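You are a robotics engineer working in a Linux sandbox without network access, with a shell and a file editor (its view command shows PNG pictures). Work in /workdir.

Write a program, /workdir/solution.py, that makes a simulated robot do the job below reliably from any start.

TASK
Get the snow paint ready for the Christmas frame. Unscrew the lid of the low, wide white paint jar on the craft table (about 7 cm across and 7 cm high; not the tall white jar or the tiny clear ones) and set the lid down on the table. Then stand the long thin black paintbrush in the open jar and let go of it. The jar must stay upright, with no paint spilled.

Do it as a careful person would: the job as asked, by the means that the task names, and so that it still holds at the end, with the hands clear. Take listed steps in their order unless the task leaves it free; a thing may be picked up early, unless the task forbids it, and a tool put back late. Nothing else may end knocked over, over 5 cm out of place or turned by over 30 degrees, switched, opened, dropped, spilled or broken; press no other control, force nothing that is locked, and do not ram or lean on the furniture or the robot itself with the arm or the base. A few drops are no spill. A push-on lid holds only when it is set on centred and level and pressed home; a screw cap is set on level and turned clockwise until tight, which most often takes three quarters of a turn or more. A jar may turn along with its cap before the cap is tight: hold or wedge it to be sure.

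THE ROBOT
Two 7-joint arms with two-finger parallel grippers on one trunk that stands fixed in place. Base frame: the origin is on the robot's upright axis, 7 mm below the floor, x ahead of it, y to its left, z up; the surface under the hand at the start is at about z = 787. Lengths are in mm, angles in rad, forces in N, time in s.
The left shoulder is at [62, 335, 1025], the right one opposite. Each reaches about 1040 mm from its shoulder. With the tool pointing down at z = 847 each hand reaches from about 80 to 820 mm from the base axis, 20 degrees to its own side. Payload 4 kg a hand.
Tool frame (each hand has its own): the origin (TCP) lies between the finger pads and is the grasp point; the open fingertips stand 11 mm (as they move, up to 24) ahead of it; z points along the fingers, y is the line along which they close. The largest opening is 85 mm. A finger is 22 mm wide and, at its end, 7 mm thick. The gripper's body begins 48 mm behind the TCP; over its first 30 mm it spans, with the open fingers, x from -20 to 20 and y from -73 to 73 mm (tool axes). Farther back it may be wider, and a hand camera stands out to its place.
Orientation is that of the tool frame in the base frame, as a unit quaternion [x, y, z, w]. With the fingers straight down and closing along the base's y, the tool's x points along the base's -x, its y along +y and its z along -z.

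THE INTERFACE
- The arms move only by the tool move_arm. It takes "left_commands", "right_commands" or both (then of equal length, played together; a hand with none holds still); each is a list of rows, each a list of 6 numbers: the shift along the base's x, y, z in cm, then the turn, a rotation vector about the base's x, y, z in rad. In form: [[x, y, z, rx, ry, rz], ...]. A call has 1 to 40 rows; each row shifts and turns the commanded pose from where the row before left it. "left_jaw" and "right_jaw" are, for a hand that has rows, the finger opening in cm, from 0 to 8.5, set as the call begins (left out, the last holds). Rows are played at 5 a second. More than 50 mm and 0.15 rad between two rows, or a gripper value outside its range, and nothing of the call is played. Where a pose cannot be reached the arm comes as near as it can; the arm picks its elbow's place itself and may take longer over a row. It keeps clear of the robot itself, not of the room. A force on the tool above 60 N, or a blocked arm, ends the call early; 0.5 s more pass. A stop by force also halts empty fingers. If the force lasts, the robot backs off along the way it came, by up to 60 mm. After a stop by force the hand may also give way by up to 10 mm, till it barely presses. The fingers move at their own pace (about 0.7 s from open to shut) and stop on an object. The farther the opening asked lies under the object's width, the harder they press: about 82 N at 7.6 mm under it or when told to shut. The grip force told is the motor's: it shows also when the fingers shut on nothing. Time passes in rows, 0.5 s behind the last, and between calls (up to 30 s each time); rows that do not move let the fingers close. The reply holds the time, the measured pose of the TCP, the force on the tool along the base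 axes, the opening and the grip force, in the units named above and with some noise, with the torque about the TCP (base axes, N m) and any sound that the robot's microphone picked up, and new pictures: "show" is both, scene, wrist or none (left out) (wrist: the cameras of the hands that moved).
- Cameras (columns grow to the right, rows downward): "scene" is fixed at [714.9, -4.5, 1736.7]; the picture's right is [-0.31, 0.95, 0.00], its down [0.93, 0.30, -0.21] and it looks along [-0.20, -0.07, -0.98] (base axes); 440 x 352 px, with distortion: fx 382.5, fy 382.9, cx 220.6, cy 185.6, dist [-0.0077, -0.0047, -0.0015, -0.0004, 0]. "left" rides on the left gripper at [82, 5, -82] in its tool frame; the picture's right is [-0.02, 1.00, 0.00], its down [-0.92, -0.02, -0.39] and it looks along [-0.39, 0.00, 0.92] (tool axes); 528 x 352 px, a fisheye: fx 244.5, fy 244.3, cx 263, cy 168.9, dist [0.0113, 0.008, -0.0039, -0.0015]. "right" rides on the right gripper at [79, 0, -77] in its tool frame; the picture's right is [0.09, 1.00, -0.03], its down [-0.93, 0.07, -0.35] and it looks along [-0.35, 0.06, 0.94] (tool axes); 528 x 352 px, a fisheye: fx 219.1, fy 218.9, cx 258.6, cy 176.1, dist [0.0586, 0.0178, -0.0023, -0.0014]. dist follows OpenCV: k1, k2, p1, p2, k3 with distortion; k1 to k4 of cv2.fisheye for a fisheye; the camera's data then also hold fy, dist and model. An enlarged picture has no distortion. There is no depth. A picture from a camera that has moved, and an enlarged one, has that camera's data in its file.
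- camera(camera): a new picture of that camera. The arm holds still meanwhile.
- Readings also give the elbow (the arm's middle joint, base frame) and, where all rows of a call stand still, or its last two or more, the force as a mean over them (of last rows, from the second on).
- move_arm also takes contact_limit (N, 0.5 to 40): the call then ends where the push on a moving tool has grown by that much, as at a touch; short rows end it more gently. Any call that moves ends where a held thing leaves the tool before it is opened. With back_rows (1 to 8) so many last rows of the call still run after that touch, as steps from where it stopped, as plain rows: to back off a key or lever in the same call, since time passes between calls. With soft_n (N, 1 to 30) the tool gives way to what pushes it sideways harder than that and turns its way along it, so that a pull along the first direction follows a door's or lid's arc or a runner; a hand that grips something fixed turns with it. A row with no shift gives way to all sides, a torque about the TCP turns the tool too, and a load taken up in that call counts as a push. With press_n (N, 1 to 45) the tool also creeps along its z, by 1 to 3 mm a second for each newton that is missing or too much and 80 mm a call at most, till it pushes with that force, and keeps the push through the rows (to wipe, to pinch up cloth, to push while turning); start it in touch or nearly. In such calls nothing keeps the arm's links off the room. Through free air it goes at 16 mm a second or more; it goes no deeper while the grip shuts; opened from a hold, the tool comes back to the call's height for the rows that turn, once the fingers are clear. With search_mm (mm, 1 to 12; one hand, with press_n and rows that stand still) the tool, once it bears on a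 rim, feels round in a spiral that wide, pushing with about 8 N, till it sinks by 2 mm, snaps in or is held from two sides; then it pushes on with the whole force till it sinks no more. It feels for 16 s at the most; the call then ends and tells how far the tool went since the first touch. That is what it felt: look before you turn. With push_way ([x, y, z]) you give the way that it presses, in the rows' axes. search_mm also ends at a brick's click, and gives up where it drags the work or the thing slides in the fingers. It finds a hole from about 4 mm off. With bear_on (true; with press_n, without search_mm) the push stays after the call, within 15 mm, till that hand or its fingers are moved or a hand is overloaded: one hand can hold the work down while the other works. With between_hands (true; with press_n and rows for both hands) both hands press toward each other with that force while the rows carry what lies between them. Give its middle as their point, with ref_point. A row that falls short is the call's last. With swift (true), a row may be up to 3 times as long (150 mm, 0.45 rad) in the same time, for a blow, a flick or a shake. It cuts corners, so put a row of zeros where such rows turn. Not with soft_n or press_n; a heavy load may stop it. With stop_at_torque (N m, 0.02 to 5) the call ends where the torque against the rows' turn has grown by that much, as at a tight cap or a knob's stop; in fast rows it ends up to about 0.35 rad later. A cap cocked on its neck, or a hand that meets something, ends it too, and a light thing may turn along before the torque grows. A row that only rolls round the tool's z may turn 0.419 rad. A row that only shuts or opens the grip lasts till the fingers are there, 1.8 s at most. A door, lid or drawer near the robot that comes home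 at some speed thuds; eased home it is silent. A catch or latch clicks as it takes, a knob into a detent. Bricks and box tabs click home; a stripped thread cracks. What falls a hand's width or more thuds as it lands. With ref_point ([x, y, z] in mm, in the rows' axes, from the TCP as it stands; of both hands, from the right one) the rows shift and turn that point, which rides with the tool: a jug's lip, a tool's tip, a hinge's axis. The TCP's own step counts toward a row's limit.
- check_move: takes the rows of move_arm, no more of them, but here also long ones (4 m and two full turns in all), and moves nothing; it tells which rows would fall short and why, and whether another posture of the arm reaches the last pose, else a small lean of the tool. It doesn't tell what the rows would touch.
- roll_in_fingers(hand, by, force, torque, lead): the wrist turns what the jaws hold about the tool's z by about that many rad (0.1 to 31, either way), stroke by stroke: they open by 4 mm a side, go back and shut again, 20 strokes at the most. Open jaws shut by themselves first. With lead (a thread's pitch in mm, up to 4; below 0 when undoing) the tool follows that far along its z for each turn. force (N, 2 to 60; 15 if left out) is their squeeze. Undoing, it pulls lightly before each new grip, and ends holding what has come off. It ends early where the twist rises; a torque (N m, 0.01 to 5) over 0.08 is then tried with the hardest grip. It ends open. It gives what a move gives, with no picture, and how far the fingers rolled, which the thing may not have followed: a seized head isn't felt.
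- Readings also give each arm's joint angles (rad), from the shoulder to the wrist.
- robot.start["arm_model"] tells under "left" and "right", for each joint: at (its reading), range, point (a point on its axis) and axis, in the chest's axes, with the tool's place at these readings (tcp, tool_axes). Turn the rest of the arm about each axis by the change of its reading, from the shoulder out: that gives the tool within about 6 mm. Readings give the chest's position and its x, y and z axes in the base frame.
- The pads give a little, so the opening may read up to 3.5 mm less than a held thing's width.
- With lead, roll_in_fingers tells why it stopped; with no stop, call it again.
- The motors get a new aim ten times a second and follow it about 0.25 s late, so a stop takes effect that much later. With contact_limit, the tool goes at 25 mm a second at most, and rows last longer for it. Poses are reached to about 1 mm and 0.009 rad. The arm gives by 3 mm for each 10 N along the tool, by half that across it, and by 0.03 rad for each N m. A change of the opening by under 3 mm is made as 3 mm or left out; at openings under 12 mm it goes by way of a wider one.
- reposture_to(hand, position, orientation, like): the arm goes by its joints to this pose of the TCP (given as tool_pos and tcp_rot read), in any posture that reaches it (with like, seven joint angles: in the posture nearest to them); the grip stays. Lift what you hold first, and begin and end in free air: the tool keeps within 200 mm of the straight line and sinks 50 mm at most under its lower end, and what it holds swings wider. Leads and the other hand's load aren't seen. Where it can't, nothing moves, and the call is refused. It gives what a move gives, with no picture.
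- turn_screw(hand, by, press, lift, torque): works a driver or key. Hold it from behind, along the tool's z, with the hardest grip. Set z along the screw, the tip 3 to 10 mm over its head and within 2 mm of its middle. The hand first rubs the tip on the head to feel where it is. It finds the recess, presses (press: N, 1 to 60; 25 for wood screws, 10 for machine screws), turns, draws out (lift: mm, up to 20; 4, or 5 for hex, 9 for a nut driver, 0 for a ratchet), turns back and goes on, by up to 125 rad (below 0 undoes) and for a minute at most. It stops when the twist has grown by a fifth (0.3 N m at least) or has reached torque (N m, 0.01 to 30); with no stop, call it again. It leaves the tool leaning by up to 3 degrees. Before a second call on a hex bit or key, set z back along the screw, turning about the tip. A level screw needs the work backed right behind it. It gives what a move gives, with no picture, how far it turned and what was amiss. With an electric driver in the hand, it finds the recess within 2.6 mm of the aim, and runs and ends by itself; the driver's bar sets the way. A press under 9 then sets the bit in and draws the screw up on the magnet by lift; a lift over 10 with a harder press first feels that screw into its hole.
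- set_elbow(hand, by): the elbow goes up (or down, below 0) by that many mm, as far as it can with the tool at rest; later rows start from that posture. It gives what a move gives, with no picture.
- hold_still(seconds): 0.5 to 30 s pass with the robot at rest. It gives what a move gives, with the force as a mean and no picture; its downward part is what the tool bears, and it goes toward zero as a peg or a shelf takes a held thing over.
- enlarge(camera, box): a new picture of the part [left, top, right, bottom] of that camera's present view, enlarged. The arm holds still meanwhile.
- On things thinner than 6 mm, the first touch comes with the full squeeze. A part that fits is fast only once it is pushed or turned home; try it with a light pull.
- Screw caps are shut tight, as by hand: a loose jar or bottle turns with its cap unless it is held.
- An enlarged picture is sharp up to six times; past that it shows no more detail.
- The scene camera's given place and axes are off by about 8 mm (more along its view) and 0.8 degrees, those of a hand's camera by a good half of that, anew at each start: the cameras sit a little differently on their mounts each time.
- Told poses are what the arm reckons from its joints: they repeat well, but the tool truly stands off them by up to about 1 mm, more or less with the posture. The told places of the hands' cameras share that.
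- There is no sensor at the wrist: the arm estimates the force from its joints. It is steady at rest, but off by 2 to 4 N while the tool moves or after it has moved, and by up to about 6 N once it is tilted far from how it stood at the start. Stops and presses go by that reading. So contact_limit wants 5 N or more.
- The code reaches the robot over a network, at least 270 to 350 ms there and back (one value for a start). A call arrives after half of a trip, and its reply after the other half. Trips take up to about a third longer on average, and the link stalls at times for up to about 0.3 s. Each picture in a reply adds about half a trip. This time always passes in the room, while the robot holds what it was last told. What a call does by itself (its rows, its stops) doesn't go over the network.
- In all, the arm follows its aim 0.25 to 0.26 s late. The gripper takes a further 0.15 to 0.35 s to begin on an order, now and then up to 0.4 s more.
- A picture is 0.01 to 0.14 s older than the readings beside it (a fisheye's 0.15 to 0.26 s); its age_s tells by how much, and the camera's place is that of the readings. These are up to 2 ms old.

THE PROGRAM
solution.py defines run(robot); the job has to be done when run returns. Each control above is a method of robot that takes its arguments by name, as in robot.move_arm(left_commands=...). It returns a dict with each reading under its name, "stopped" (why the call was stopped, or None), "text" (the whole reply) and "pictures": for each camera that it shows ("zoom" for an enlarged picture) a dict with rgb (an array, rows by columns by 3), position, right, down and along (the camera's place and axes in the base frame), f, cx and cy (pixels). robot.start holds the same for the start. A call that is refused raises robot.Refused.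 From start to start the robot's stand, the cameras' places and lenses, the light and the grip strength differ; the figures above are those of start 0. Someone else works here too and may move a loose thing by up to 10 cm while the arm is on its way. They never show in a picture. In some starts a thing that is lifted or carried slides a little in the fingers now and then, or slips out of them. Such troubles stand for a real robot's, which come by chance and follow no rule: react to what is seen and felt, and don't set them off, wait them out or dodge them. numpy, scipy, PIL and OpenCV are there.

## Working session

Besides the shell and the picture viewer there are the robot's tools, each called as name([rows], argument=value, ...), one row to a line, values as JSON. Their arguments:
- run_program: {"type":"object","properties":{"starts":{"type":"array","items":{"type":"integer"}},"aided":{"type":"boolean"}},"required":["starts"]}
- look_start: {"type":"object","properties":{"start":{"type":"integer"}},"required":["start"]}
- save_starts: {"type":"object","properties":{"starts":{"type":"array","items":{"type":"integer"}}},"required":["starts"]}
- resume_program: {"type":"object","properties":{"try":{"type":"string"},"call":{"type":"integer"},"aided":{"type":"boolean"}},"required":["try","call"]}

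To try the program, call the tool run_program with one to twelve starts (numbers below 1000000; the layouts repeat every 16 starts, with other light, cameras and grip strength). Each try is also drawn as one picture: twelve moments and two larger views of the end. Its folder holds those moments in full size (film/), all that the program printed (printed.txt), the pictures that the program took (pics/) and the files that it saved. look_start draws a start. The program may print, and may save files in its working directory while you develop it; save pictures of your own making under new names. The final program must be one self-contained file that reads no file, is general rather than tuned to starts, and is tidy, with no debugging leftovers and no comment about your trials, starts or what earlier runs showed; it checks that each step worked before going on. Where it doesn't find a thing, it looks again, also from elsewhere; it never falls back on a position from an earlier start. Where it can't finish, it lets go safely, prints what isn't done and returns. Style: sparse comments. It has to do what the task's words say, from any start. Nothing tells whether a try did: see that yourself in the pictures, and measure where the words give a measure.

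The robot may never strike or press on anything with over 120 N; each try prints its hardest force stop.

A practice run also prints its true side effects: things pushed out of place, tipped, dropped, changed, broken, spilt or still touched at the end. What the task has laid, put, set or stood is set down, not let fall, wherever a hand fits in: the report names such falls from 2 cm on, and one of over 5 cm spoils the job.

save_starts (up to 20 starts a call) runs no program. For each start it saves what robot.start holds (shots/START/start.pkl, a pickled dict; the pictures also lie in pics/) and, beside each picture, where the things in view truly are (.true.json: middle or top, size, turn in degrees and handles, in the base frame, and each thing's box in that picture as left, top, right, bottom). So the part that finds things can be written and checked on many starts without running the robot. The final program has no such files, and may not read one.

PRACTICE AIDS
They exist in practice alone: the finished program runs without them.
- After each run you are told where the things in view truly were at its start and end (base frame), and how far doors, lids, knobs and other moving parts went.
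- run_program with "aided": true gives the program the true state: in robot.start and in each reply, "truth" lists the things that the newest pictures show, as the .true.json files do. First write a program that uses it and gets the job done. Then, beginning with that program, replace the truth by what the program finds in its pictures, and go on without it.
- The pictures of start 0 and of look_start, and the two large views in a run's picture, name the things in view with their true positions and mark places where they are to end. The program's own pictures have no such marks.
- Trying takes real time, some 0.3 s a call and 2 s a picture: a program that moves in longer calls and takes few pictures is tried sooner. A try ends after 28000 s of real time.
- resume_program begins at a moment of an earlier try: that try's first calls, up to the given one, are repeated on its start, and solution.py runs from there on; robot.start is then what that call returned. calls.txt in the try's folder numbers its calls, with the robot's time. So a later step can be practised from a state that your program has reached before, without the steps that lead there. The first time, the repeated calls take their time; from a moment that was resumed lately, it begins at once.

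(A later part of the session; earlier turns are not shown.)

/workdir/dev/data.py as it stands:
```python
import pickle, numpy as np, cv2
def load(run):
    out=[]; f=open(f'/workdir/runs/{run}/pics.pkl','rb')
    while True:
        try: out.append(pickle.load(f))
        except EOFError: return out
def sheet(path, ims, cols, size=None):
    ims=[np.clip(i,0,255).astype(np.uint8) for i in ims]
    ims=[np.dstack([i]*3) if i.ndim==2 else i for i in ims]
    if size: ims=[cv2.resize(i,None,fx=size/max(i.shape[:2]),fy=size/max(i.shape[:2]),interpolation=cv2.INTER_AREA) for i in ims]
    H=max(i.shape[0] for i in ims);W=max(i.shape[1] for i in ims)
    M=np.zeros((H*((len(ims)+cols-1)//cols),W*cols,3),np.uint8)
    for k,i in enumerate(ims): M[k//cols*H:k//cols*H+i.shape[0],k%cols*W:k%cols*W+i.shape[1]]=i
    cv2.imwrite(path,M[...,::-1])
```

```bash
cd /workdir && cat src/b_calib.py src/c_round.py src/d_brush.py
```

```text
MOUNT_DOUBT = np.array([5, 5, 12, 0.008, 0.008, 0.008])


def grain_matches(views, centre, reach):
    """Match patches of the table's grain between the views' top-down projections."""
    cell, half = 2.0, 14
    span = int(reach / cell)
    points = grid(centre, 330, 450, cell)
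    spots = list(itertools.product(*(range(half + span, n - half - span, 20) for n in points.shape[:2])))
    maps = []
    for view in views:
        grey = np.log(view.sample(points, 0.8).mean(-1) + 20)
        steep = unit(view.eye - points)[..., 2] > 0.4
        usable = ndimage.minimum_filter(view.sees(points) & steep, 2 * half + 1)
        maps.append((blur(grey, 0.8) - blur(grey, 3.0), usable))
    matches = []
    for a, b in itertools.combinations(range(len(views)), 2):
        found = []
        for i, j in spots:
            if not (maps[a][1][i, j] and maps[b][1][i, j]):
                continue
            patch = maps[a][0][i - half:i + half + 1, j - half:j + half + 1]
            wide = half + span
            fit = cv2.matchTemplate(maps[b][0][i - wide:i + wide + 1, j - wide:j + wide + 1],
                                    patch, cv2.TM_CCOEFF_NORMED)
            r, c = np.unravel_index(fit.argmax(), fit.shape)
            if fit[r, c] > 0.65 and 0 < r < 2 * span and 0 < c < 2 * span:
                shift = [r - span + peak_offset(*fit[r - 1:r + 2, c]),
                         c - span + peak_offset(*fit[r, c - 1:c + 2]), 0]
                found.append((points[i, j], points[i, j] + cell * np.array(shift)))
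        if len(found) >= 4:
            here, there = np.array(found).transpose(1, 0, 2)
            noise = (0.5 + 0.2 * np.maximum(views[a].pixel(here), views[b].pixel(here)))[:, None]
            matches.append((a, views[a].local(here), b, views[b].local(there), noise))
    return matches


def calibrate(views, mounts, centre, reach):
    """Correct the camera mounts in place; give the points of the table top on which the views agree."""
    matches = grain_matches(views, centre, reach)
    if not matches:
        return np.empty((0, 3))
    names = list(mounts)
    doubt = np.concatenate([MOUNT_DOUBT * (1 if name == "scene" else 0.6) for name in names])

    def landings(x):
        frames = [view.frame(x[:-1].reshape(-1, 6)[names.index(view.camera)]) for view in views]

        def land(k, rays):
            eye, axes = frames[k]
            rays = rays @ axes
            return eye + rays * (x[-1] - eye[2]) / rays[:, 2:]
        return np.concatenate([[land(a, p), land(b, q)] for a, p, b, q, _ in matches], 1)

    def misses(x):
        return np.subtract(*landings(x))[:, :2] / noise

    noise = np.concatenate([match[-1] for match in matches])
    x = np.r_[np.concatenate([mounts[name] for name in names]), centre[2]]
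    for scale in np.geomspace(reach / 2, 0.7, 6):
        weight = 1 / (1 + (misses(x) ** 2).sum(1, keepdims=True) / scale ** 2)
        x = least_squares(lambda y: np.r_[(misses(y) * weight).ravel(), y[:-1] / doubt],
                          x, x_scale=np.r_[doubt, 5], max_nfev=4).x
    for name, fix in zip(names, x[:-1].reshape(-1, 6)):
        mounts[name][:] = fix
    return landings(x)[0, np.linalg.norm(misses(x), axis=1) < 1.5]


def rough_table_height(views):
    """The height at which the views' top-down projections agree best."""
    def agreement(z):
        points = grid(np.array([600.0, 0.0, z]), 250, 400, 5.0)
        maps = []
        for view in views:
            grey = np.log(view.sample(points, 3.0).mean(-1) + 20)
            maps.append(np.clip(blur(grey, 1.5) - blur(grey, 7), -0.3, 0.3) * view.sees(points))
        return sum((a * b).sum() for a, b in itertools.combinations(maps, 2))
    return float(max(np.arange(700, 870, 10), key=agreement))



def free_room(views, table_points):
    """Points on the table top, and how far each is from any thing or edge."""
    cell = 3.0
    points = grid(table_points.mean(0), 400, 550, cell)
    top = np.zeros(points.shape[:2], np.uint8)
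    cv2.fillConvexPoly(top, cv2.convexHull(np.int32((table_points - points[0, 0])[:, 1::-1] / cell)), 1)
    bare = top > 0
    for view in views:
        seen = view.sees(points) & (top > 0)
        red, green, blue = cv2.split(np.log(view.sample(points, 2.0) + 15))
        light, tint = (red + green + blue) / 3, np.dstack([red - blue, green - blue])
        coloured = np.linalg.norm(tint - np.median(tint[seen], 0), axis=-1) > 0.25
        pale = light > np.percentile(light[seen], [50, 99.8]) @ [0.3, 0.7]
        bare &= ~(seen & ndimage.binary_opening(coloured | pale, np.ones((2, 2))))
    return points[bare], cell * ndimage.distance_transform_edt(bare)[bare]


def turned(*corners):
    """Radius and height samples of a solid of revolution, from its (height, radius) corners."""
    heights, radii = np.array(corners, float).T
    levels = np.union1d(heights, np.arange(heights[0], heights[-1], 2.0))
    return np.interp(levels, heights, radii), levels


BODY = (0, 27.5), (10, 34.2), (41, 34.2), (50, 27.2)
SHUT_JAR = turned(*BODY, (51, 32), (65.3, 32), (66.3, 31))
OPEN_JAR = turned(*BODY, (56.2, 27.2))
LID_TOP = turned((14, 32), (15.5, 31.5))


@dataclass
class Round:
    foot: np.ndarray
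    scale: float = 1.0
    score: float = 0.0


def clearance(eye, points, shape, foot, scale):
    """How far the sight lines through the points pass outside the shape."""
    radii, levels = shape
    rays = (points - eye)[..., None, :]
    crossings = eye + rays * ((foot[2] + scale * levels - eye[2]) / rays[..., 2])[..., None]
    return (gap(crossings, foot) - scale * radii).min(-1)


def outline(view, shape, foot, scale, window):
    """Along spokes round the expected shape: the sharpest fall in brightness and its contrast."""
    middle = foot + UP * shape[1][-1] * scale / 2
    sight = unit(middle - view.eye)
    across = unit(np.cross(sight, view.told_axes[1]))
    spokes = heading(np.linspace(0, 2 * np.pi, 72, endpoint=False)) @ [across, np.cross(sight, across), sight]
    points = middle + spokes[:, None] * np.arange(10, 70, 0.4)[:, None]
    soft = max(0.5, 0.4 * view.pixel(middle))
    grey = view.sample(points, soft).min(-1)
    near = np.abs(clearance(view.eye, points, shape, foot, scale)) < window + view.pixel(middle)
    spoke, edge = np.arange(len(spokes)), (-np.gradient(grey, axis=1) * near).argmax(1)
    inner, outer = (grey[spoke, np.clip(edge + side * int(6 * soft), 0, grey.shape[1] - 1)] for side in (-1, 1))
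    found = points[spoke, edge]
    return found, np.clip(2.5 * np.log((inner + 10) / (outer + 10)), 0, 1) * view.sees(found)


def fit_round(views, shape, guess, table, spread=(1.5, 0.03)):
    """Fit a white shape to its outlines; `spread` is the doubt in its foot's height and in its scale."""
    x = np.r_[guess.foot[:2], table, guess.scale]
    noise = [0.4 + 0.4 * view.pixel(guess.foot) for view in views]

    def misses(y, edges):
        return np.array([clearance(view.eye, points, shape, y[:3], y[3]) / n
                         for view, (points, _), n in zip(views, edges, noise)])

    for window in (14, 10, 6, 4, 2.5):
        edges = [outline(view, shape, x[:3], x[3], window) for view in views]
        weight = np.array([contrast for _, contrast in edges]) / (1 + (misses(x, edges) / window) ** 2) / 4
        x = least_squares(lambda y: np.r_[(misses(y, edges) * weight).ravel(), (y[2:] - [table, guess.scale]) / spread],
                          x, x_scale=[1, 1, 1, 0.02], max_nfev=5).x
    edges = [outline(view, shape, x[:3], x[3], 6) for view in views]
    agreed = np.array([contrast for _, contrast in edges]) * (np.abs(misses(x, edges)) < 2.5)
    seen = np.array([view.sees(points).mean() for view, (points, _) in zip(views, edges)])
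    best_views = sorted(agreed[seen > 0.6].mean(1) / seen[seen > 0.6])[-2:] or [0]
    return Round(x[:3], x[3], np.mean(best_views) - 4 * max(0, abs(x[3] - 1) - 0.06))


def find_round(views, shape, centre, reach):
    """Fits of the shape to the white blobs near the centre."""
    points = grid(centre + UP * shape[1][-1], reach, reach, 3.0)
    fits = []
    for view in views:
        white = ndimage.minimum_filter(view.sample(points, 1.5).min(-1), 5)
        blob = (blur(white, 4) - blur(white, 12)) * view.sees(points)
        peaks = (blob == ndimage.maximum_filter(blob, 15)) & (blob > 0)
        for spot in points[peaks][np.argsort(-blob[peaks])[:7]]:
            if not any(gap(spot, fit.foot) < 8 for fit in fits):
                fits.append(fit_round(views, shape, Round(spot), centre[2], (4, 0.03)))
    return fits


BRISTLES, FERRULE, BRUSH_LENGTH, BRUSH_RADIUS = 16, 39, 180, 3.0


@dataclass
class Brush:
    tip: np.ndarray
    way: np.ndarray  # from the handle toward the tip
    score: float = 0.0

    def at(self, from_tip):
        return self.tip - from_tip * self.way

    def seen_from(self, position, axes):
        return Brush((self.tip - position) @ axes, self.way @ axes, self.score)


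def brush_likeness(light, warmth, seen, cell):
    """For each cell, how well it fits the tip of a brush that points down the rows."""
    def mean(image, begin, end, aside=0):
        shift = np.float32([[1, 0, aside / cell], [0, 1, (begin + end) / 2 / cell]])
        return warp(cv2.blur(image, (1, int((end - begin) / cell) | 1)), shift)

    def deviation(begin, end):
        return np.sqrt(np.abs(mean(light ** 2, begin, end) - mean(light, begin, end) ** 2))

    def beside(image, pick, aside):
        return pick(mean(image, -2, 2, -aside), mean(image, -2, 2, aside))

    light, warmth = (cv2.blur(image, (int(3 / cell) | 1, 1)) for image in (light, warmth))
    shaft = FERRULE + 4, BRUSH_LENGTH - 30
    uneven = deviation(*shaft)
    dark = mean(np.clip(beside(light, np.minimum, 5.5) - light, -0.3, 0.5), FERRULE, BRUSH_LENGTH)
    handle = 3 * dark + np.log((beside(uneven, np.minimum, 6) + 0.05) / (uneven + 0.05))
    metal, brown = mean(warmth, BRISTLES, FERRULE), mean(warmth, 3, BRISTLES)
    ferrule = (mean(light, BRISTLES, FERRULE) - mean(light, FERRULE, FERRULE + 23)
               - 2 * np.abs(metal - mean(warmth, *shaft)))
    bristles = 2.5 * (brown - np.max([beside(brown, np.maximum, 7), metal, mean(warmth, -12, -3)], 0))
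    plain = np.exp(-(uneven / 0.35) ** 2 - (deviation(BRISTLES + 4, FERRULE - 4) / 0.2) ** 2)
    parts = [np.tanh(np.maximum(part, 0.02)) for part in (handle, ferrule, bristles)]
    return np.prod(parts, 0) * plain * mean(seen, 0, shaft[1]) ** 4


def match_brush(view, centre, half_u, half_v, cell, angles, u=EAST, v=NORTH):
    """The best brush for each angle on the plane through the centre, the best first."""
    points = grid(centre, half_u, half_v, cell, u, v)
    red, green, blue = cv2.split(np.log(view.sample(points, cell / 2) + 10))
    layers = np.dstack([(red + green + blue) / 3, red - blue, view.sees(points)])
    middle = np.array(points.shape[:2]) // 2
    found = []
    for angle in angles:
        spin = cv2.getRotationMatrix2D(middle[::-1].tolist(), -np.degrees(angle), 1)
        likeness = brush_likeness(*cv2.split(warp(layers, spin)), cell)
        along, aside = (np.unravel_index(likeness.argmax(), likeness.shape) - middle) * cell
        way, side = np.cos(angle) * u + np.sin(angle) * v, np.cos(angle) * v - np.sin(angle) * u
        found.append(Brush(centre + along * way + aside * side, way, likeness.max()))
    return sorted(found, key=lambda brush: -brush.score)


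def fit_brush(view, guess, normal=UP):
    """The brush near a guess, on the plane with that normal."""
    for half_u, half_v, cell, swing in ((130, 80, 1.0, 0.6), (105, 18, 0.5, 0.03)):
        guess = match_brush(view, guess.at(BRUSH_LENGTH / 2), half_u, half_v, cell, np.linspace(-swing, swing, 61),
                            guess.way, np.cross(normal, guess.way))[0]
    return guess


def brush_candidates(view, centre, reach):
    apart = []
    for brush in match_brush(view, centre + BRUSH_RADIUS * UP, reach, reach, 1.6, np.radians(np.arange(0, 360, 1.5))):
        if all(gap(brush.tip, other.tip) > 30 for other in apart):
            apart.append(brush)
    return apart[:3]


def handle_contrast(view, jar):
    """How clearly a thin dark handle leans out of the open jar."""
    yaws, leans = (a.reshape(-1, 1) for a in np.meshgrid(np.arange(0, 2 * np.pi, 0.03), np.arange(0.5, 1.0, 0.015)))
    outward = np.sin(leans)[..., None] * heading(yaws) + np.cos(leans)[..., None] * UP
    points = jar.foot + jar.scale * (22.5 * heading(yaws) + 58 * UP) + outward * np.arange(20, 95, 3)[:, None]
    aside = 6 * unit(np.cross(outward, points - view.eye))
    left, core, right = (np.log(view.sample(points + k * aside, 0.8).mean(-1) + 10) for k in (-1, 0, 1))
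    return np.median((np.minimum(left, right) - core) * view.sees(points), 1).max()
```

```bash
cd /workdir && cat dev/inject.py dev/cfg.py dev/spy.py dev/build.py dev/tr.sh; ls; ls runs 2>/dev/null | tail -12
```

```text
# development only: forced drops at random moments of a carry
class Dropper:
    def __init__(s, robot):
        s._r = robot; s.start = robot.start; s.Refused = robot.Refused; s.jaw = 8.5; s.last = robot.start
        s.rng = np.random.default_rng(int(robot.start['pictures']['scene']['f'] * 1000) + SEED)
        s.left = {'lid': list(s.rng.uniform(*LID_AT, 2)), 'brush': list(s.rng.uniform(*BRUSH_AT, 1)) + list(s.rng.uniform(60, 260, 1))}; s.gone = 0
    def __getattr__(s, name): return getattr(s._r, name)
    def move_arm(s, **kw):
        rows = kw.get('right_commands'); o = s.last['right_opening']
        if 'right_jaw' in kw: s.jaw = kw['right_jaw']; s.gone = 0
        elif rows and o > s.jaw * 10 + 2 and s.last['left_opening'] > 80:
            what = s.left['lid' if o > 40 else 'brush']
            for k, r in enumerate(rows):
                n = np.linalg.norm(r[:3]) * 10
                if what and s.gone + n > what[0]:
                    f = (what.pop(0) - s.gone) / n
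                    s._r.move_arm(**dict(kw, right_commands=rows[:k] + [[v * f for v in r]]))
                    s._r.move_arm(right_commands=[[0] * 6] * 2, right_jaw=o / 10 + 1)
                    s.last = dict(s._r.move_arm(right_commands=[[0] * 6], right_jaw=s.jaw), stopped='FORCED DROP')
                    return s.last
                s.gone += n
        s.last = s._r.move_arm(**kw); return s.last
_run2 = run
def run(robot): _run2(Dropper(robot))
SEED=1; LID_AT=(0,70); BRUSH_AT=(150,600)

class Spy:
    """Development wrapper: logs calls, pictures and truth."""
    def __init__(s, robot):
        import pickle
        s._r = robot; s.start = robot.start; s.Refused = robot.Refused
        s._f = open('pics.pkl', 'wb'); s._t = open('trace.txt', 'w'); s._truth = {}; s._n = 0; s._last = robot.start; s._pk = pickle
        s._note('start', {}, robot.start)
    def _note(s, name, kw, r):
        if 'left_tool_pos' in r: s._last = r
        line = f"{s._n} {name} t={s._last['time']}"
        for h in ('left', 'right'):
            if name != 'check_move' and (h + '_commands' in kw or kw.get('hand') == h):
                line += f" {h[0].upper()} {r[h+'_tool_pos']} F{r[h+'_contact_force']} Mz{r[h+'_moment'][2]} o{r[h+'_opening']} g{r[h+'_grasp_force']} q{[round(v,1) for v in r[h+'_joint angles']]}"
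        if name in ('camera', 'enlarge'): line += f" {kw}"
        if name == 'check_move': line += ' ' + r['text'][:150].replace('\n', '|')
        if r['stopped']: line += ' STOP ' + r['stopped'][:110]
        for k in r:
            if 'sound' in k or 'heard' in k: line += f' {k}:{r[k]}'
        print(line.replace(', ', ','), file=s._t)
        for o in r.get('truth') or []:
            old = s._truth.get(o['name'])
            if old is None or max(abs(a - b) for a, b in zip(old['ref'], o['centre'])) > 1.5 or abs(old.get('yaw', 0) - o.get('yaw', 0)) > 3:
                if (old is not None and 'leaf' not in o['name']) or 'snow paint' in o['name'] or 'fine' in o['name']:
                    print('      TRUTH', o['name'], o['centre'], o.get('yaw'), o.get('tilt'), o.get('foot_top_z'), file=s._t)
                ref = o['centre']
            else: ref = old['ref']
            s._truth[o['name']] = dict(o, ref=ref, n=s._n)
        for c, p in r['pictures'].items():
            s._pk.dump(dict(n=s._n, cam=kw.get('camera', c), pic=p, truth=dict(s._truth), state={k: v for k, v in s._last.items() if k.startswith(('left', 'right', 'time'))}), s._f)
        s._f.flush(); s._t.flush()
    def say(s, *a):
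        print('   #', *a, file=s._t); s._t.flush()
    def __getattr__(s, name):
        def call(**kw):
            s._n += 1
            try: r = getattr(s._r, name)(**kw)
            except s.Refused as e:
                print(s._n, name, 'REFUSED', e, file=s._t); raise
            s._note(name, kw, r)
            return r
        return call
import sys,glob,re
mode=sys.argv[1]
s='\n\n\n'.join(open(f).read().strip('\n') for f in sorted(glob.glob('/workdir/src/*.py')))+'\n'
if mode=='final':
    s=''.join(l for l in s.splitlines(True) if not l.strip().startswith('say('))
else:
    s+=open('/workdir/dev/spy.py').read()+'''
_run = run
def run(robot):
    global say
    np.set_printoptions(precision=2, suppress=True, linewidth=200, legacy='1.25')
    robot = Spy(robot); say = robot.say
    _run(robot)
'''
    for f in sys.argv[2:]: s+=open(f).read()
open('/workdir/solution.py','w').write(s); compile(s,'s','exec'); print(len(s.splitlines()),'lines')
#!/bin/bash
grep -E "${2:-#|STOP|REFUSED}" /workdir/runs/$1/trace.txt | sed -E 's/array//g; s/np.float(64|32)//g; s/([0-9]\.[0-9]{2})[0-9]+/\1/g; s/ +/ /g; s/Round\(foot=|Brush\(tip=|[()]//g; s/the force on the tool changed by as much as was asked.*/touch/' | cut -c1-250
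dev
pics
runs
shots
solution.py
src
start0
v
018_start29
019_start31
020_start31
021_start30
022_start1
022_start10
022_start12
022_start2
022_start3
022_start5
022_start7
022_start8
```

```bash
cd /workdir && for s in 1 5; do echo == $s; dev/tr.sh 022_start$s '#|STOP|TRUTH|REFUSED' | grep -v '# jar\|# search' | cut -c1-190 | head -60; done
```

```text
== 1
 TRUTH snow paint jar [565.0, -51.0, 799.0] -100.0 0 [770.0, 827.0]
 TRUTH fine paintbrush [749.0, 135.0, 774.0] 25.0 9 [770.0, 777.0]
 TRUTH snow paint jar lid [565.0, -51.0, 829.0] -100.0 0 [821.0, 837.0]
 # table 771.00 1058
 TRUTH snow paint jar lid [565.0, -51.0, 830.0] -20.0 0 [822.0, 838.0]
 TRUTH snow paint jar lid [565.0, -51.0, 831.0] 60.0 0 [823.0, 839.0]
 TRUTH snow paint jar lid [565.0, -51.0, 831.0] 141.0 0 [823.0, 839.0]
 TRUTH snow paint jar lid [564.0, -51.0, 832.0] -139.0 0 [824.0, 840.0]
 TRUTH snow paint jar [565.0, -52.0, 802.0] -101.0 1 [774.0, 831.0]
 TRUTH snow paint jar lid [565.0, -52.0, 836.0] -139.0 0 [828.0, 844.0]
 # pull 0.30
 TRUTH snow paint jar [565.0, -50.0, 799.0] -100.0 0 [770.0, 828.0]
 TRUTH snow paint jar lid [565.0, -50.0, 832.0] -139.0 0 [824.0, 841.0]
 TRUTH snow paint jar lid [564.0, -50.0, 833.0] -58.0 1 [825.0, 841.0]
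 TRUTH snow paint jar lid [565.0, -50.0, 840.0] -58.0 1 [831.0, 848.0]
 # pull 6.29
 TRUTH snow paint jar lid [565.0, -51.0, 848.0] -58.0 1 [840.0, 856.0]
45 move_arm t=106.1 R [549.3,-79.9,863.0] F[0.1,1.1,-0.4] Mz0.06 o54.8 g0.0 q[0.3,0.8,-0.3,1.4,0.3,1.0,-1.1] STOP FORCED DROP
 TRUTH snow paint jar lid [524.0, -134.0, 778.0] -3.0 180 [770.0, 786.0]
 # pick lid [ 524.12, -134.75, 770.09], scale=0.99, score=0.79
67 move_arm t=132.1 R [524.8,-134.1,838.7] F[-1.0,1.1,-0.9] Mz-0.19 o54.8 g0.0 q[0.0,0.8,-0.7,1.6,0.6,1.0,0.2] STOP FORCED DROP
 # pick lid [ 524.14, -134.41, 770.93], scale=1.01, score=0.93
 TRUTH snow paint jar lid [524.0, -134.0, 850.0] -3.0 180 [842.0, 858.0]
 TRUTH snow paint jar lid [508.0, -162.0, 849.0] -3.0 179 [841.0, 858.0]
 TRUTH snow paint jar lid [508.0, -163.0, 793.0] -3.0 180 [784.0, 801.0]
86 move_arm t=158.0 R [508.3,-163.4,792.1] F[-0.6,1.2,-0.1] Mz0.1 o64.8 g32.9 q[-0.0,0.8,-0.6,1.7,0.6,0.8,0.2] STOP stopped in row 10 right hand: touch
 TRUTH snow paint jar lid [508.0, -163.0, 778.0] -3.0 180 [770.0, 786.0]
 # lid [ 508.47 -163.25 771. ] [ 507.94, -163.4 , 770.43], scale=0.98, score=0.68
 # pick lid [ 508.36, -162.98, 770.91], scale=1.01, score=0.98
 TRUTH snow paint jar lid [508.0, -164.0, 849.0] -9.0 180 [841.0, 857.0]
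 TRUTH snow paint jar lid [508.0, -163.0, 792.0] -9.0 180 [784.0, 801.0]
113 move_arm t=188.3 R [508.4,-162.3,792.2] F[-1.7,0.4,1.2] Mz0.02 o64.4 g31.7 q[-0.0,0.8,-0.6,1.7,0.6,0.8,0.2] STOP stopped in row 10 right hand: touch
 TRUTH snow paint jar lid [508.0, -162.0, 779.0] -9.0 180 [770.0, 787.0]
 # lid [ 508.47 -163.25 771. ] [ 507.65, -163.54, 770.31], scale=0.99, score=0.66
 # pick lid [ 507.91, -163.15, 771.45], scale=1.01, score=0.95
 TRUTH snow paint jar lid [508.0, -163.0, 849.0] -9.0 180 [841.0, 857.0]
 TRUTH snow paint jar lid [508.0, -163.0, 793.0] -9.0 180 [785.0, 801.0]
140 move_arm t=219.4 R [508.1,-163.8,792.4] F[-0.7,1.1,0.9] Mz-0.06 o64.4 g33.2 q[-0.0,0.8,-0.6,1.7,0.6,0.8,0.2] STOP stopped in row 11 right hand: touch
 TRUTH snow paint jar lid [508.0, -164.0, 778.0] -9.0 180 [770.0, 786.0]
 # lid [ 508.47 -163.25 771. ] [ 507.67, -164.05, 770.22], scale=0.99, score=0.66
 # pick lid [ 507.73, -163.76, 771.04], scale=1.01, score=0.97
 TRUTH snow paint jar lid [508.0, -164.0, 850.0] -9.0 180 [842.0, 858.0]
 TRUTH snow paint jar lid [508.0, -162.0, 794.0] -9.0 180 [786.0, 803.0]
167 move_arm t=250.3 R [508.4,-163.1,791.6] F[-0.3,1.7,2.8] Mz-0.02 o64.4 g33.4 q[-0.0,0.8,-0.6,1.7,0.6,0.8,0.2] STOP stopped in row 11 right hand: touch
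 TRUTH snow paint jar lid [508.0, -163.0, 779.0] -9.0 180 [770.0, 787.0]
 # lid [ 508.47 -163.25 771. ] [ 508.37, -163.14, 770.26], scale=0.98, score=0.69
 # pick lid [ 508.55, -162.85, 770.7 ], scale=1.01, score=0.97
 TRUTH snow paint jar lid [508.0, -162.0, 852.0] -10.0 180 [844.0, 860.0]
 TRUTH snow paint jar lid [508.0, -164.0, 851.0] -10.0 180 [843.0, 859.0]
 TRUTH snow paint jar lid [508.0, -163.0, 795.0] -10.0 180 [787.0, 803.0]
194 move_arm t=281.6 R [508.3,-163.1,790.5] F[-0.6,0.6,1.2] Mz0.08 o64.4 g32.6 q[-0.0,0.8,-0.6,1.7,0.6,0.8,0.3] STOP stopped in row 12 right hand: touch
 TRUTH snow paint jar lid [508.0, -163.0, 778.0] -10.0 180 [770.0, 786.0]
 # lid [ 508.47 -163.25 771. ] [ 507.97, -163.8 , 770.19], scale=0.99, score=0.65
 # pick lid [ 508.04, -163.51, 770.77], scale=1.01, score=0.96
 TRUTH snow paint jar lid [508.0, -163.0, 851.0] -10.0 180 [843.0, 859.0]
 TRUTH snow paint jar lid [508.0, -162.0, 794.0] -10.0 180 [786.0, 802.0]
221 move_arm t=313.1 R [508.0,-162.6,791.2] F[-0.5,2.1,1.1] Mz0.12 o64.0 g33.0 q[-0.0,0.8,-0.6,1.7,0.6,0.8,0.3] STOP stopped in row 11 right hand: touch
 TRUTH snow paint jar lid [508.0, -162.0, 778.0] -10.0 180 [770.0, 786.0]
 # lid [ 508.47 -163.25 771. ] [ 507.77, -162.05, 770.33], scale=0.99, score=0.67
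== 5
 TRUTH snow paint jar [577.0, -66.0, 806.0] -89.0 0 [778.0, 835.0]
 TRUTH fine paintbrush [774.0, 149.0, 781.0] 24.0 9 [777.0, 785.0]
 TRUTH snow paint jar lid [577.0, -66.0, 836.0] -89.0 0 [828.0, 844.0]
 # table 777.59 1202
 TRUTH snow paint jar [577.0, -68.0, 806.0] -89.0 0 [778.0, 835.0]
 TRUTH snow paint jar lid [577.0, -68.0, 836.0] -89.0 0 [828.0, 844.0]
 TRUTH snow paint jar [578.0, -66.0, 806.0] -89.0 0 [778.0, 835.0]
 TRUTH snow paint jar lid [578.0, -66.0, 837.0] -9.0 0 [829.0, 845.0]
 TRUTH snow paint jar lid [577.0, -66.0, 838.0] 71.0 0 [830.0, 846.0]
 TRUTH snow paint jar lid [578.0, -66.0, 839.0] 152.0 0 [831.0, 847.0]
 TRUTH snow paint jar lid [577.0, -66.0, 840.0] -128.0 1 [831.0, 848.0]
 TRUTH snow paint jar [577.0, -67.0, 809.0] -89.0 1 [780.0, 838.0]
 TRUTH snow paint jar lid [577.0, -67.0, 842.0] -127.0 1 [834.0, 851.0]
 # pull 0.20
 TRUTH snow paint jar [577.0, -66.0, 806.0] -88.0 1 [777.0, 835.0]
 TRUTH snow paint jar lid [577.0, -66.0, 840.0] -127.0 1 [831.0, 848.0]
 TRUTH snow paint jar lid [578.0, -66.0, 840.0] -47.0 0 [832.0, 849.0]
 TRUTH snow paint jar lid [578.0, -66.0, 848.0] -47.0 0 [840.0, 856.0]
 # pull 7.70
 TRUTH snow paint jar lid [579.0, -65.0, 857.0] -47.0 1 [848.0, 865.0]
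45 move_arm t=114.4 R [570.8,-95.6,870.3] F[1.8,-1.0,-1.2] Mz-0.01 o55.1 g0.0 q[0.3,0.8,-0.3,1.3,0.2,1.1,-1.0] STOP FORCED DROP
 TRUTH snow paint jar lid [554.0, -189.0, 786.0] 91.0 180 [778.0, 794.0]
 TRUTH soft dusting brush [618.0, -232.0, 783.0] -75.0 9 [776.0, 790.0]
 # pick lid [ 555.13, -187.96, 776.6 ], scale=1.03, score=0.95
 TRUTH soft dusting brush [618.0, -233.0, 783.0] -81.0 11 [776.0, 791.0]
84 move_arm t=158.3 R [555.2,-188.1,819.5] F[0.9,0.5,-0.2] Mz0.02 o55.4 g0.0 q[0.1,0.7,-0.2,1.6,0.2,0.8,0.9] STOP FORCED DROP
 # pick lid [ 555.19, -190.08, 774.73], scale=1.01, score=0.72
 TRUTH snow paint jar lid [555.0, -191.0, 858.0] 91.0 180 [850.0, 866.0]
 TRUTH snow paint jar lid [546.0, -227.0, 858.0] 91.0 180 [850.0, 866.0]
 TRUTH snow paint jar lid [545.0, -228.0, 802.0] 91.0 180 [794.0, 810.0]
115 move_arm t=193.8 R [546.1,-228.5,796.5] F[0.2,-1.1,-1.4] Mz0.06 o64.8 g69.4 q[0.1,0.8,-0.2,1.7,0.2,0.8,1.0] STOP stopped in row 11 right hand: touch
 TRUTH snow paint jar lid [546.0, -228.0, 786.0] 91.0 180 [778.0, 794.0]
 # lid [ 545.9 -228.11 777.6 ] [ 546.49, -225.93, 775.98], scale=1.00, score=0.64
 # pick lid [ 546.16, -226.72, 777.36], scale=1.02, score=0.88
 TRUTH snow paint jar lid [546.0, -227.0, 856.0] 91.0 179 [847.0, 864.0]
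 TRUTH snow paint jar lid [545.0, -229.0, 801.0] 91.0 180 [792.0, 809.0]
142 move_arm t=230.6 R [546.2,-228.6,799.0] F[1.0,0.1,0.4] Mz-0.06 o65.2 g72.0 q[0.2,0.7,0.0,1.7,-0.0,0.8,-0.2] STOP stopped in row 11 right hand: touch
 TRUTH snow paint jar lid [546.0, -229.0, 786.0] 91.0 180 [778.0, 794.0]
 # lid [ 545.9 -228.11 777.6 ] [ 545.52, -227.18, 775.87], scale=1.00, score=0.62
 # pick lid [ 545.92, -227.18, 778.2 ], scale=1.02, score=0.90
 TRUTH snow paint jar lid [546.0, -227.0, 786.0] 91.0 180 [778.0, 794.0]
 TRUTH snow paint jar lid [546.0, -227.0, 856.0] 91.0 180 [848.0, 864.0]
 TRUTH snow paint jar lid [545.0, -230.0, 799.0] 91.0 179 [791.0, 808.0]
169 move_arm t=264.5 R [545.8,-229.0,799.8] F[2.9,1.2,-0.2] Mz-0.05 o65.2 g72.4 q[0.2,0.7,0.0,1.7,-0.0,0.7,-0.2] STOP stopped in row 10 right hand: touch
 TRUTH snow paint jar lid [546.0, -229.0, 786.0] 91.0 180 [778.0, 794.0]
 # lid [ 545.9 -228.11 777.6 ] [ 545.22, -227.84, 775.96], scale=1.00, score=0.58
 # pick lid [ 545.93, -228.05, 777.69], scale=1.02, score=0.91
193 move_arm t=291.9 R [545.8,-228.1,869.0] F[1.4,0.0,-0.7] Mz-0.06 o55.1 g0.0 q[0.2,0.6,0.0,1.6,-0.0,0.9,-0.2] STOP stopped in row 5 right hand: the held thing left the tool; the commanded 
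 TRUTH snow paint jar lid [548.0, -228.0, 786.0] 112.0 180 [778.0, 794.0]
 # pick lid [ 547.68, -226.37, 777.82], scale=1.02, score=0.90
 TRUTH snow paint jar lid [548.0, -227.0, 857.0] 112.0 180 [849.0, 865.0]
 TRUTH snow paint jar lid [547.0, -229.0, 856.0] 112.0 180 [848.0, 864.0]
 TRUTH snow paint jar lid [546.0, -229.0, 800.0] 112.0 180 [792.0, 808.0]
212 move_arm t=319.4 R [546.7,-228.4,798.9] F[0.3,0.3,1.1] Mz0.14 o64.1 g84.5 q[0.2,0.7,0.0,1.7,-0.0,0.7,-0.2] STOP stopped in row 10 right hand: touch
 TRUTH snow paint jar lid [547.0, -229.0, 786.0] 101.0 180 [778.0, 794.0]
 # lid [ 545.9 -228.11 777.6 ] [ 547.02, -227.13, 775.68], scale=1.01, score=0.60
 # pick lid [ 547.33, -227.4 , 777.61], scale=1.02, score=0.90
 TRUTH snow paint jar lid [548.0, -228.0, 856.0] 101.0 180 [848.0, 864.0]
 TRUTH snow paint jar lid [546.0, -229.0, 856.0] 101.0 180 [848.0, 865.0]
 TRUTH snow paint jar lid [545.0, -228.0, 801.0] 101.0 180 [793.0, 809.0]
```

```bash
cd /workdir && for s in 8 10; do echo == $s; dev/tr.sh 022_start$s '#|STOP|TRUTH|REFUSED' | cut -c1-170 | sed -n '/pull [4-9]/,$p' | head -22; done
```

```text
== 8
== 10
 # pull 6.60
 TRUTH snow paint jar lid [660.0, -125.0, 849.0] -54.0 0 [841.0, 857.0]
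45 move_arm t=107.1 R [657.2,-127.9,862.1] F[-0.6,1.3,-0.5] Mz0.3 o54.8 g0.1 q[0.2,0.9,-0.3,1.0,0.2,1.2,-0.7] STOP FORCED DROP
 TRUTH snow paint jar lid [660.0, -125.0, 833.0] -49.0 0 [825.0, 841.0]
 # search [ 659.81, -126.43, 824.19], scale=1.02, score=0.55 [ 658.83, -126.42, 823.23], scale=1.02, score=0.63
 # search [841.63, 172.3 , 772.74], scale=1.05, score=0.37 [842.66, 171.56, 771.34], scale=1.06, score=0.31
 # search [837.24, 253.57, 760.38], scale=1.00, score=0.35 [840.79, 252.88, 757.97], scale=1.01, score=0.26
 # search [ 659.95, -126.85, 823.64], scale=1.03, score=0.76 [ 660.57, -127.39, 822.22], scale=1.03, score=0.77
 # pick lid [ 660.57, -127.39, 822.22], scale=1.03, score=0.77
 TRUTH snow paint jar [660.0, -127.0, 799.0] -95.0 0 [770.0, 827.0]
 TRUTH snow paint jar lid [660.0, -127.0, 833.0] -49.0 0 [825.0, 841.0]
 TRUTH snow paint jar [660.0, -127.0, 817.0] -95.0 0 [788.0, 845.0]
 TRUTH snow paint jar lid [660.0, -127.0, 851.0] -49.0 0 [843.0, 859.0]
89 move_arm t=152.0 R [645.3,-157.2,861.8] F[0.1,1.0,0.4] Mz0.2 o54.8 g0.1 q[0.2,0.9,-0.1,1.1,0.1,1.2,-0.3] STOP FORCED DROP
 TRUTH snow paint jar [644.0, -157.0, 799.0] -97.0 0 [770.0, 827.0]
 TRUTH snow paint jar lid [644.0, -157.0, 833.0] -51.0 0 [825.0, 841.0]
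 # search [ 643.84, -157.93, 824.09], scale=1.02, score=0.61 [ 642.79, -158.3 , 823.27], scale=1.02, score=0.58
 # search [837. , 252.69, 760.39], scale=1.00, score=0.36 [840.45, 252.38, 757.92], scale=1.01, score=0.29
 # search [841.74, 172.42, 772.78], scale=1.05, score=0.35 [842.45, 171.44, 771.49], scale=1.06, score=0.31
 # search [ 644.16, -157.97, 823.87], scale=1.02, score=0.74 [ 644.43, -158.85, 822.97], scale=1.02, score=0.76
 # pick lid [ 644.43, -158.85, 822.97], scale=1.02, score=0.76
 TRUTH snow paint jar [644.0, -159.0, 799.0] -97.0 0 [770.0, 827.0]
```

```bash
cd /workdir && for s in 12 7; do echo == $s; dev/tr.sh 022_start$s '#|STOP|TRUTH|REFUSED' | cut -c1-200 | sed -n '/# lid /,$p' | head -52; done
```

```text
== 12
 # lid [647.61 -29.95 772.89] [648.58, -29.7 , 772.46], scale=0.99, score=0.98
 # brush scene [885.77, 44.99, 775.89], way=[0.95, 0.31, 0. ], score=0.27 [887.35, 44.98, 775.89], way=[0.95, 0.31, 0. ], score=0.58
 # over brush [883.37, 45.8 , 775.89], way=[0.95, 0.32, 0. ], score=0.35
 # over brush [883.76, 46.22, 775.89], way=[0.95, 0.32, 0. ], score=0.18
 TRUTH fine paintbrush [801.0, 17.0, 854.0] 19.0 10 [849.0, 858.0]
105 move_arm t=197.5 R [616.8,-69.5,874.0] F[0.8,1.7,-1.7] Mz0.0 o0.0 g39.7 q[0.8,0.6,0.5,2.0,0.7,-0.2,-1.0] STOP FORCED DROP
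 TRUTH fine paintbrush [632.0, -76.0, 775.0] 16.0 63 [771.0, 779.0]
 # brush scene [713.69, -51.76, 775.89], way=[0.96, 0.28, 0. ], score=0.17 [716.4 , -50.35, 775.89], way=[0.96, 0.28, 0. ], score=0.46
 # over brush [714.32, -52.13, 775.89], way=[0.96, 0.27, 0. ], score=0.35
 TRUTH snow paint jar [613.0, -140.0, 804.0] -109.0 12 [768.0, 841.0]
 # over brush [714.71, -51.59, 775.89], way=[0.97, 0.26, 0. ], score=0.24
 TRUTH snow paint jar [621.0, -120.0, 811.0] -120.0 47 [764.0, 857.0]
120 move_arm t=219.9 R [618.3,-70.8,835.6] F[-0.8,0.6,1.8] Mz-0.03 o23.7 g0.2 q[0.9,0.8,0.6,2.0,0.5,-0.3,-0.9] STOP stopped in row 2 right hand: touch
 TRUTH snow paint jar [619.0, -120.0, 810.0] -124.0 48 [762.0, 859.0]
 TRUTH snow paint jar [622.0, -109.0, 809.0] -135.0 65 [761.0, 858.0]
 TRUTH snow paint jar [622.0, -116.0, 810.0] -124.0 56 [762.0, 858.0]
 TRUTH snow paint jar [629.0, -95.0, 806.0] 164.0 90 [768.0, 843.0]
 TRUTH fine paintbrush [630.0, -72.0, 775.0] 6.0 65 [771.0, 779.0]
 TRUTH snow paint jar lid [650.0, -24.0, 780.0] 36.0 180 [772.0, 788.0]
 TRUTH snow paint jar [626.0, -94.0, 805.0] 164.0 90 [765.0, 846.0]
 TRUTH fine paintbrush [629.0, -70.0, 775.0] 7.0 63 [771.0, 779.0]
 # brush right [601.85, -14.24, 775.89], way=[ 0.91, -0.41, 0. ], score=0.04 [592.74, -69.79, 775.89], way=[ 0.96, -0.29, 0. ], score=0.02
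 # brush right [708.29, -61.48, 775.89], way=[0.85, 0.52, 0. ], score=0.04 [699.15, -68.53, 775.89], way=[0.87, 0.5 , 0. ], score=0.03
 # brush scene [ 760.27, -357.42, 775.89], way=[-0.03, -1. , -0. ], score=0.04 [ 763.25, -358.46, 775.89], way=[-0.02, -1. , 0. ], score=0.07
 # brush scene [ 760.27, -357.42, 775.89], way=[-0.03, -1. , -0. ], score=0.04 [ 763.25, -358.46, 775.89], way=[-0.02, -1. , 0. ], score=0.08
== 7
 # lid [ 549.96 -167.84 787.61] [ 550.01, -168.71, 785.89], scale=1.00, score=0.76
 # brush scene [841.45, 215.28, 790.61], way=[0.9 , 0.43, 0. ], score=0.28 [842.82, 213.58, 790.61], way=[0.91, 0.42, 0. ], score=0.47
 # over brush [841.41, 215.42, 790.61], way=[0.9 , 0.43, 0. ], score=0.33
 # over brush [841.41, 215.42, 790.61], way=[0.9 , 0.43, 0. ], score=0.28
154 move_arm t=234.1 R [750.0,173.0,811.9] F[-0.3,-0.7,-0.1] Mz-0.2 o24.0 g0.1 q[0.8,1.1,0.2,1.0,0.1,0.3,-0.4] STOP stopped in row 8 right hand: touch
 TRUTH fine paintbrush [762.0, 178.0, 870.0] 25.0 11 [867.0, 874.0]
 TRUTH fine paintbrush [479.0, 41.0, 869.0] 25.0 10 [865.0, 873.0]
158 move_arm t=248.2 R [492.6,-86.5,965.0] F[-0.7,0.3,1.2] Mz-0.02 o0.0 g54.5 q[0.6,0.6,0.1,1.3,-0.1,1.4,-0.0] STOP FORCED DROP
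 TRUTH fine paintbrush [395.0, -118.0, 790.0] 30.0 27 [786.0, 794.0]
 # brush left [471.33, -75.06, 790.61], way=[0.88, 0.48, 0. ], score=0.10 [471.35, -70.92, 790.61], way=[0.88, 0.48, 0. ], score=0.41
 # over brush [472.84, -71.45, 790.61], way=[0.87, 0.5 , 0. ], score=0.45
 # over brush [471.78, -71.63, 790.61], way=[0.87, 0.49, 0. ], score=0.15
174 move_arm t=285.2 R [381.0,-123.6,811.1] F[-1.1,0.1,0.5] Mz-0.15 o23.5 g0.1 q[1.0,0.6,0.6,2.1,-0.5,0.7,-2.7] STOP stopped in row 8 right hand: touch
 TRUTH fine paintbrush [394.0, -116.0, 790.0] 30.0 29 [786.0, 795.0]
 TRUTH fine paintbrush [394.0, -116.0, 872.0] 30.0 29 [867.0, 876.0]
177 move_arm t=295.4 R [483.4,-82.2,921.7] F[0.0,-0.2,0.1] Mz-0.28 o0.0 g53.9 q[1.0,0.7,0.5,1.4,-0.0,1.3,-2.0] STOP FORCED DROP
 TRUTH fine paintbrush [482.0, -79.0, 790.0] 96.0 27 [786.0, 794.0]
 # brush right [472.16, 8.17, 790.61], way=[-0.21, 0.98, 0. ], score=0.09 [469.15, 9.54, 790.61], way=[-0.23, 0.97, 0. ], score=0.14
 # brush scene [470.52, 8.95, 790.61], way=[-0.23, 0.97, 0. ], score=0.08 [476.38, 8.27, 790.61], way=[-0.12, 0.99, 0. ], score=0.16
 # over brush [471.49, 8.13, 790.61], way=[-0.23, 0.97, 0. ], score=0.15
 # over brush [471.56, 8.66, 790.61], way=[-0.23, 0.97, 0. ], score=0.09
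 # brush scene [470.25, 10.06, 790.61], way=[-0.26, 0.97, 0. ], score=0.08 [469.96, 8.44, 790.61], way=[-0.27, 0.96, 0. ], score=0.10
 # brush right [471.27, 5.83, 790.61], way=[-0.23, 0.97, 0. ], score=0.10 [471.43, 8.45, 790.61], way=[-0.23, 0.97, 0. ], score=0.13
 # brush scene [470.52, 8.95, 790.61], way=[-0.23, 0.97, 0. ], score=0.08 [476.38, 8.27, 790.61], way=[-0.12, 0.99, 0. ], score=0.16
 # over brush [471.67, 8.18, 790.61], way=[-0.23, 0.97, 0. ], score=0.14
 # over brush [471.56, 8.66, 790.61], way=[-0.23, 0.97, 0. ], score=0.10
221 move_arm t=397.4 R [494.3,-90.0,812.3] F[-1.2,-0.3,-0.2] Mz-0.06 o23.5 g0.0 q[2.5,-1.4,1.8,1.8,0.8,0.8,1.0] STOP stopped in row 8 right hand: touch
 TRUTH fine paintbrush [484.0, -79.0, 790.0] 96.0 9 [786.0, 794.0]
 TRUTH fine paintbrush [491.0, -78.0, 790.0] 103.0 15 [786.0, 794.0]
 TRUTH fine paintbrush [491.0, -78.0, 870.0] 103.0 11 [862.0, 877.0]
 TRUTH fine paintbrush [484.0, -94.0, 943.0] 26.0 54 [868.0, 1018.0]
 # jar [573.32, -54.51, 787.32], scale=0.99, score=0.94
 # held [530.23, -71.65, 871.72], way=[ 0.54, 0.26, -0.8 ], score=0.22 [55.85, -0. , 89.09], way=[ 0.72, -0. , 0.69], score=0.22
 TRUTH fine paintbrush [510.0, -86.0, 920.0] 26.0 53 [847.0, 994.0]
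 TRUTH fine paintbrush [522.0, -81.0, 900.0] 26.0 52 [827.0, 973.0]
 TRUTH fine paintbrush [503.0, -89.0, 932.0] 25.0 52 [859.0, 1005.0]
 TRUTH fine paintbrush [488.0, -96.0, 943.0] 25.0 52 [871.0, 1016.0]
 # jar [573.38, -54.57, 787.34], scale=0.99, score=0.93
 # held [536.86, -72.4 , 873.53], way=[ 0.55, 0.26, -0.8 ], score=0.21 [55.69, 0. , 89.35], way=[0.7 , 0. , 0.72], score=0.21
 TRUTH fine paintbrush [507.0, -85.0, 921.0] 26.0 51 [849.0, 992.0]
 TRUTH fine paintbrush [534.0, -75.0, 876.0] 25.0 50 [805.0, 947.0]
 TRUTH fine paintbrush [501.0, -90.0, 931.0] 25.0 51 [860.0, 1002.0]
 TRUTH fine paintbrush [487.0, -97.0, 943.0] 25.0 51 [871.0, 1014.0]
 # jar [573.31, -54.6 , 787.34], scale=0.99, score=0.93
 # held [537.88, -72.25, 871.54], way=[ 0.56, 0.27, -0.79], score=0.00 [56.49, -0. , 92.04], way=[0.69, 0. , 0.73], score=0.00
 TRUTH fine paintbrush [507.0, -85.0, 920.0] 26.0 51 [849.0, 992.0]
 TRUTH fine paintbrush [534.0, -74.0, 877.0] 25.0 50 [806.0, 948.0]
 TRUTH fine paintbrush [501.0, -91.0, 931.0] 25.0 51 [859.0, 1002.0]
 TRUTH fine paintbrush [487.0, -96.0, 942.0] 25.0 51 [871.0, 1013.0]
 # jar [573.33, -54.36, 787.4 ], scale=0.99, score=0.94
 # held [537.16, -72.1 , 871.81], way=[ 0.56, 0.27, -0.79], score=0.00 [55.8 , -0. , 91.32], way=[0.69, 0. , 0.73], score=0.00
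 TRUTH fine paintbrush [507.0, -86.0, 919.0] 26.0 51 [848.0, 991.0]
```

```bash
cd /workdir && cat dev/lib.py dev/t_free.py; ls runs/022_start3; python3 -c "
from PIL import Image
ims=[Image.open(f'shots/{s}/pics/000_scene.png').resize((660,528)) for s in (1,12)]
o=Image.new('RGB',(1320,528)); [o.paste(i,(660*k,0)) for k,i in enumerate(ims)]; o.save('v/two.png')"
```

```text
import sys,time,pickle,glob; sys.path.insert(0,'/workdir/dev')
from data import *
for _f in sorted(glob.glob('/workdir/src/*.py')): exec(compile(open(_f).read(),_f,'exec'))
np.set_printoptions(precision=2,suppress=True,linewidth=200)
CAL=pickle.load(open('/workdir/dev/cal.pkl','rb'))
def case(s):
    L=load(f'013_start{s}'); M,z=CAL[s]
    return L,[View(e['pic'],e['cam'],M[e['cam']]) for e in L],z
def dots(im,uv,col,r=1):
    for p in uv.reshape(-1,2):
        if abs(p).max()<5000: cv2.circle(im,(int(p[0]*16),int(p[1]*16)),r*16,col,-1,cv2.LINE_AA,4)
    return im
from lib import *
ims=[]
for s in range(1,13):
    L,V,z=case(s); M=CAL[s][0]
    vs=[V[k] for k in (0,1,2,9,10)]
    tp=calibrate(vs,M,np.array([600,0,z]),6)
    P,room=free_room(vs[:4],tp)
    G=grid(np.array([600,0,z]),350,500,2.5); im=V[0].sample(G).astype(np.uint8)
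    ij=np.round((P-G[0,0])[:,:2]/2.5).astype(int); ok=(ij>=0).all(1)&(ij<im.shape[:2]).all(1)
    im[ij[ok,0],ij[ok,1],1]=np.where(room[ok]>60,255,150)
    ims.append(im)
    o=L[47]['truth']['snow paint jar']; jar=fit_round([V[47],V[48]],OPEN_JAR,Round(np.r_[o['centre'][:2],z]),z)
    print(s,round(jar.score,2),np.array([handle_shows([V[k] for k in ks],jar) for ks in ((47,),(48,),(50,),(47,48,50),(29,),(0,),(25,),(29,25,4))]))
sheet('/workdir/v/a.png',ims,4)
calls.txt
film
film.png
pics
pics.pkl
printed.txt
solution.py
trace.txt
```

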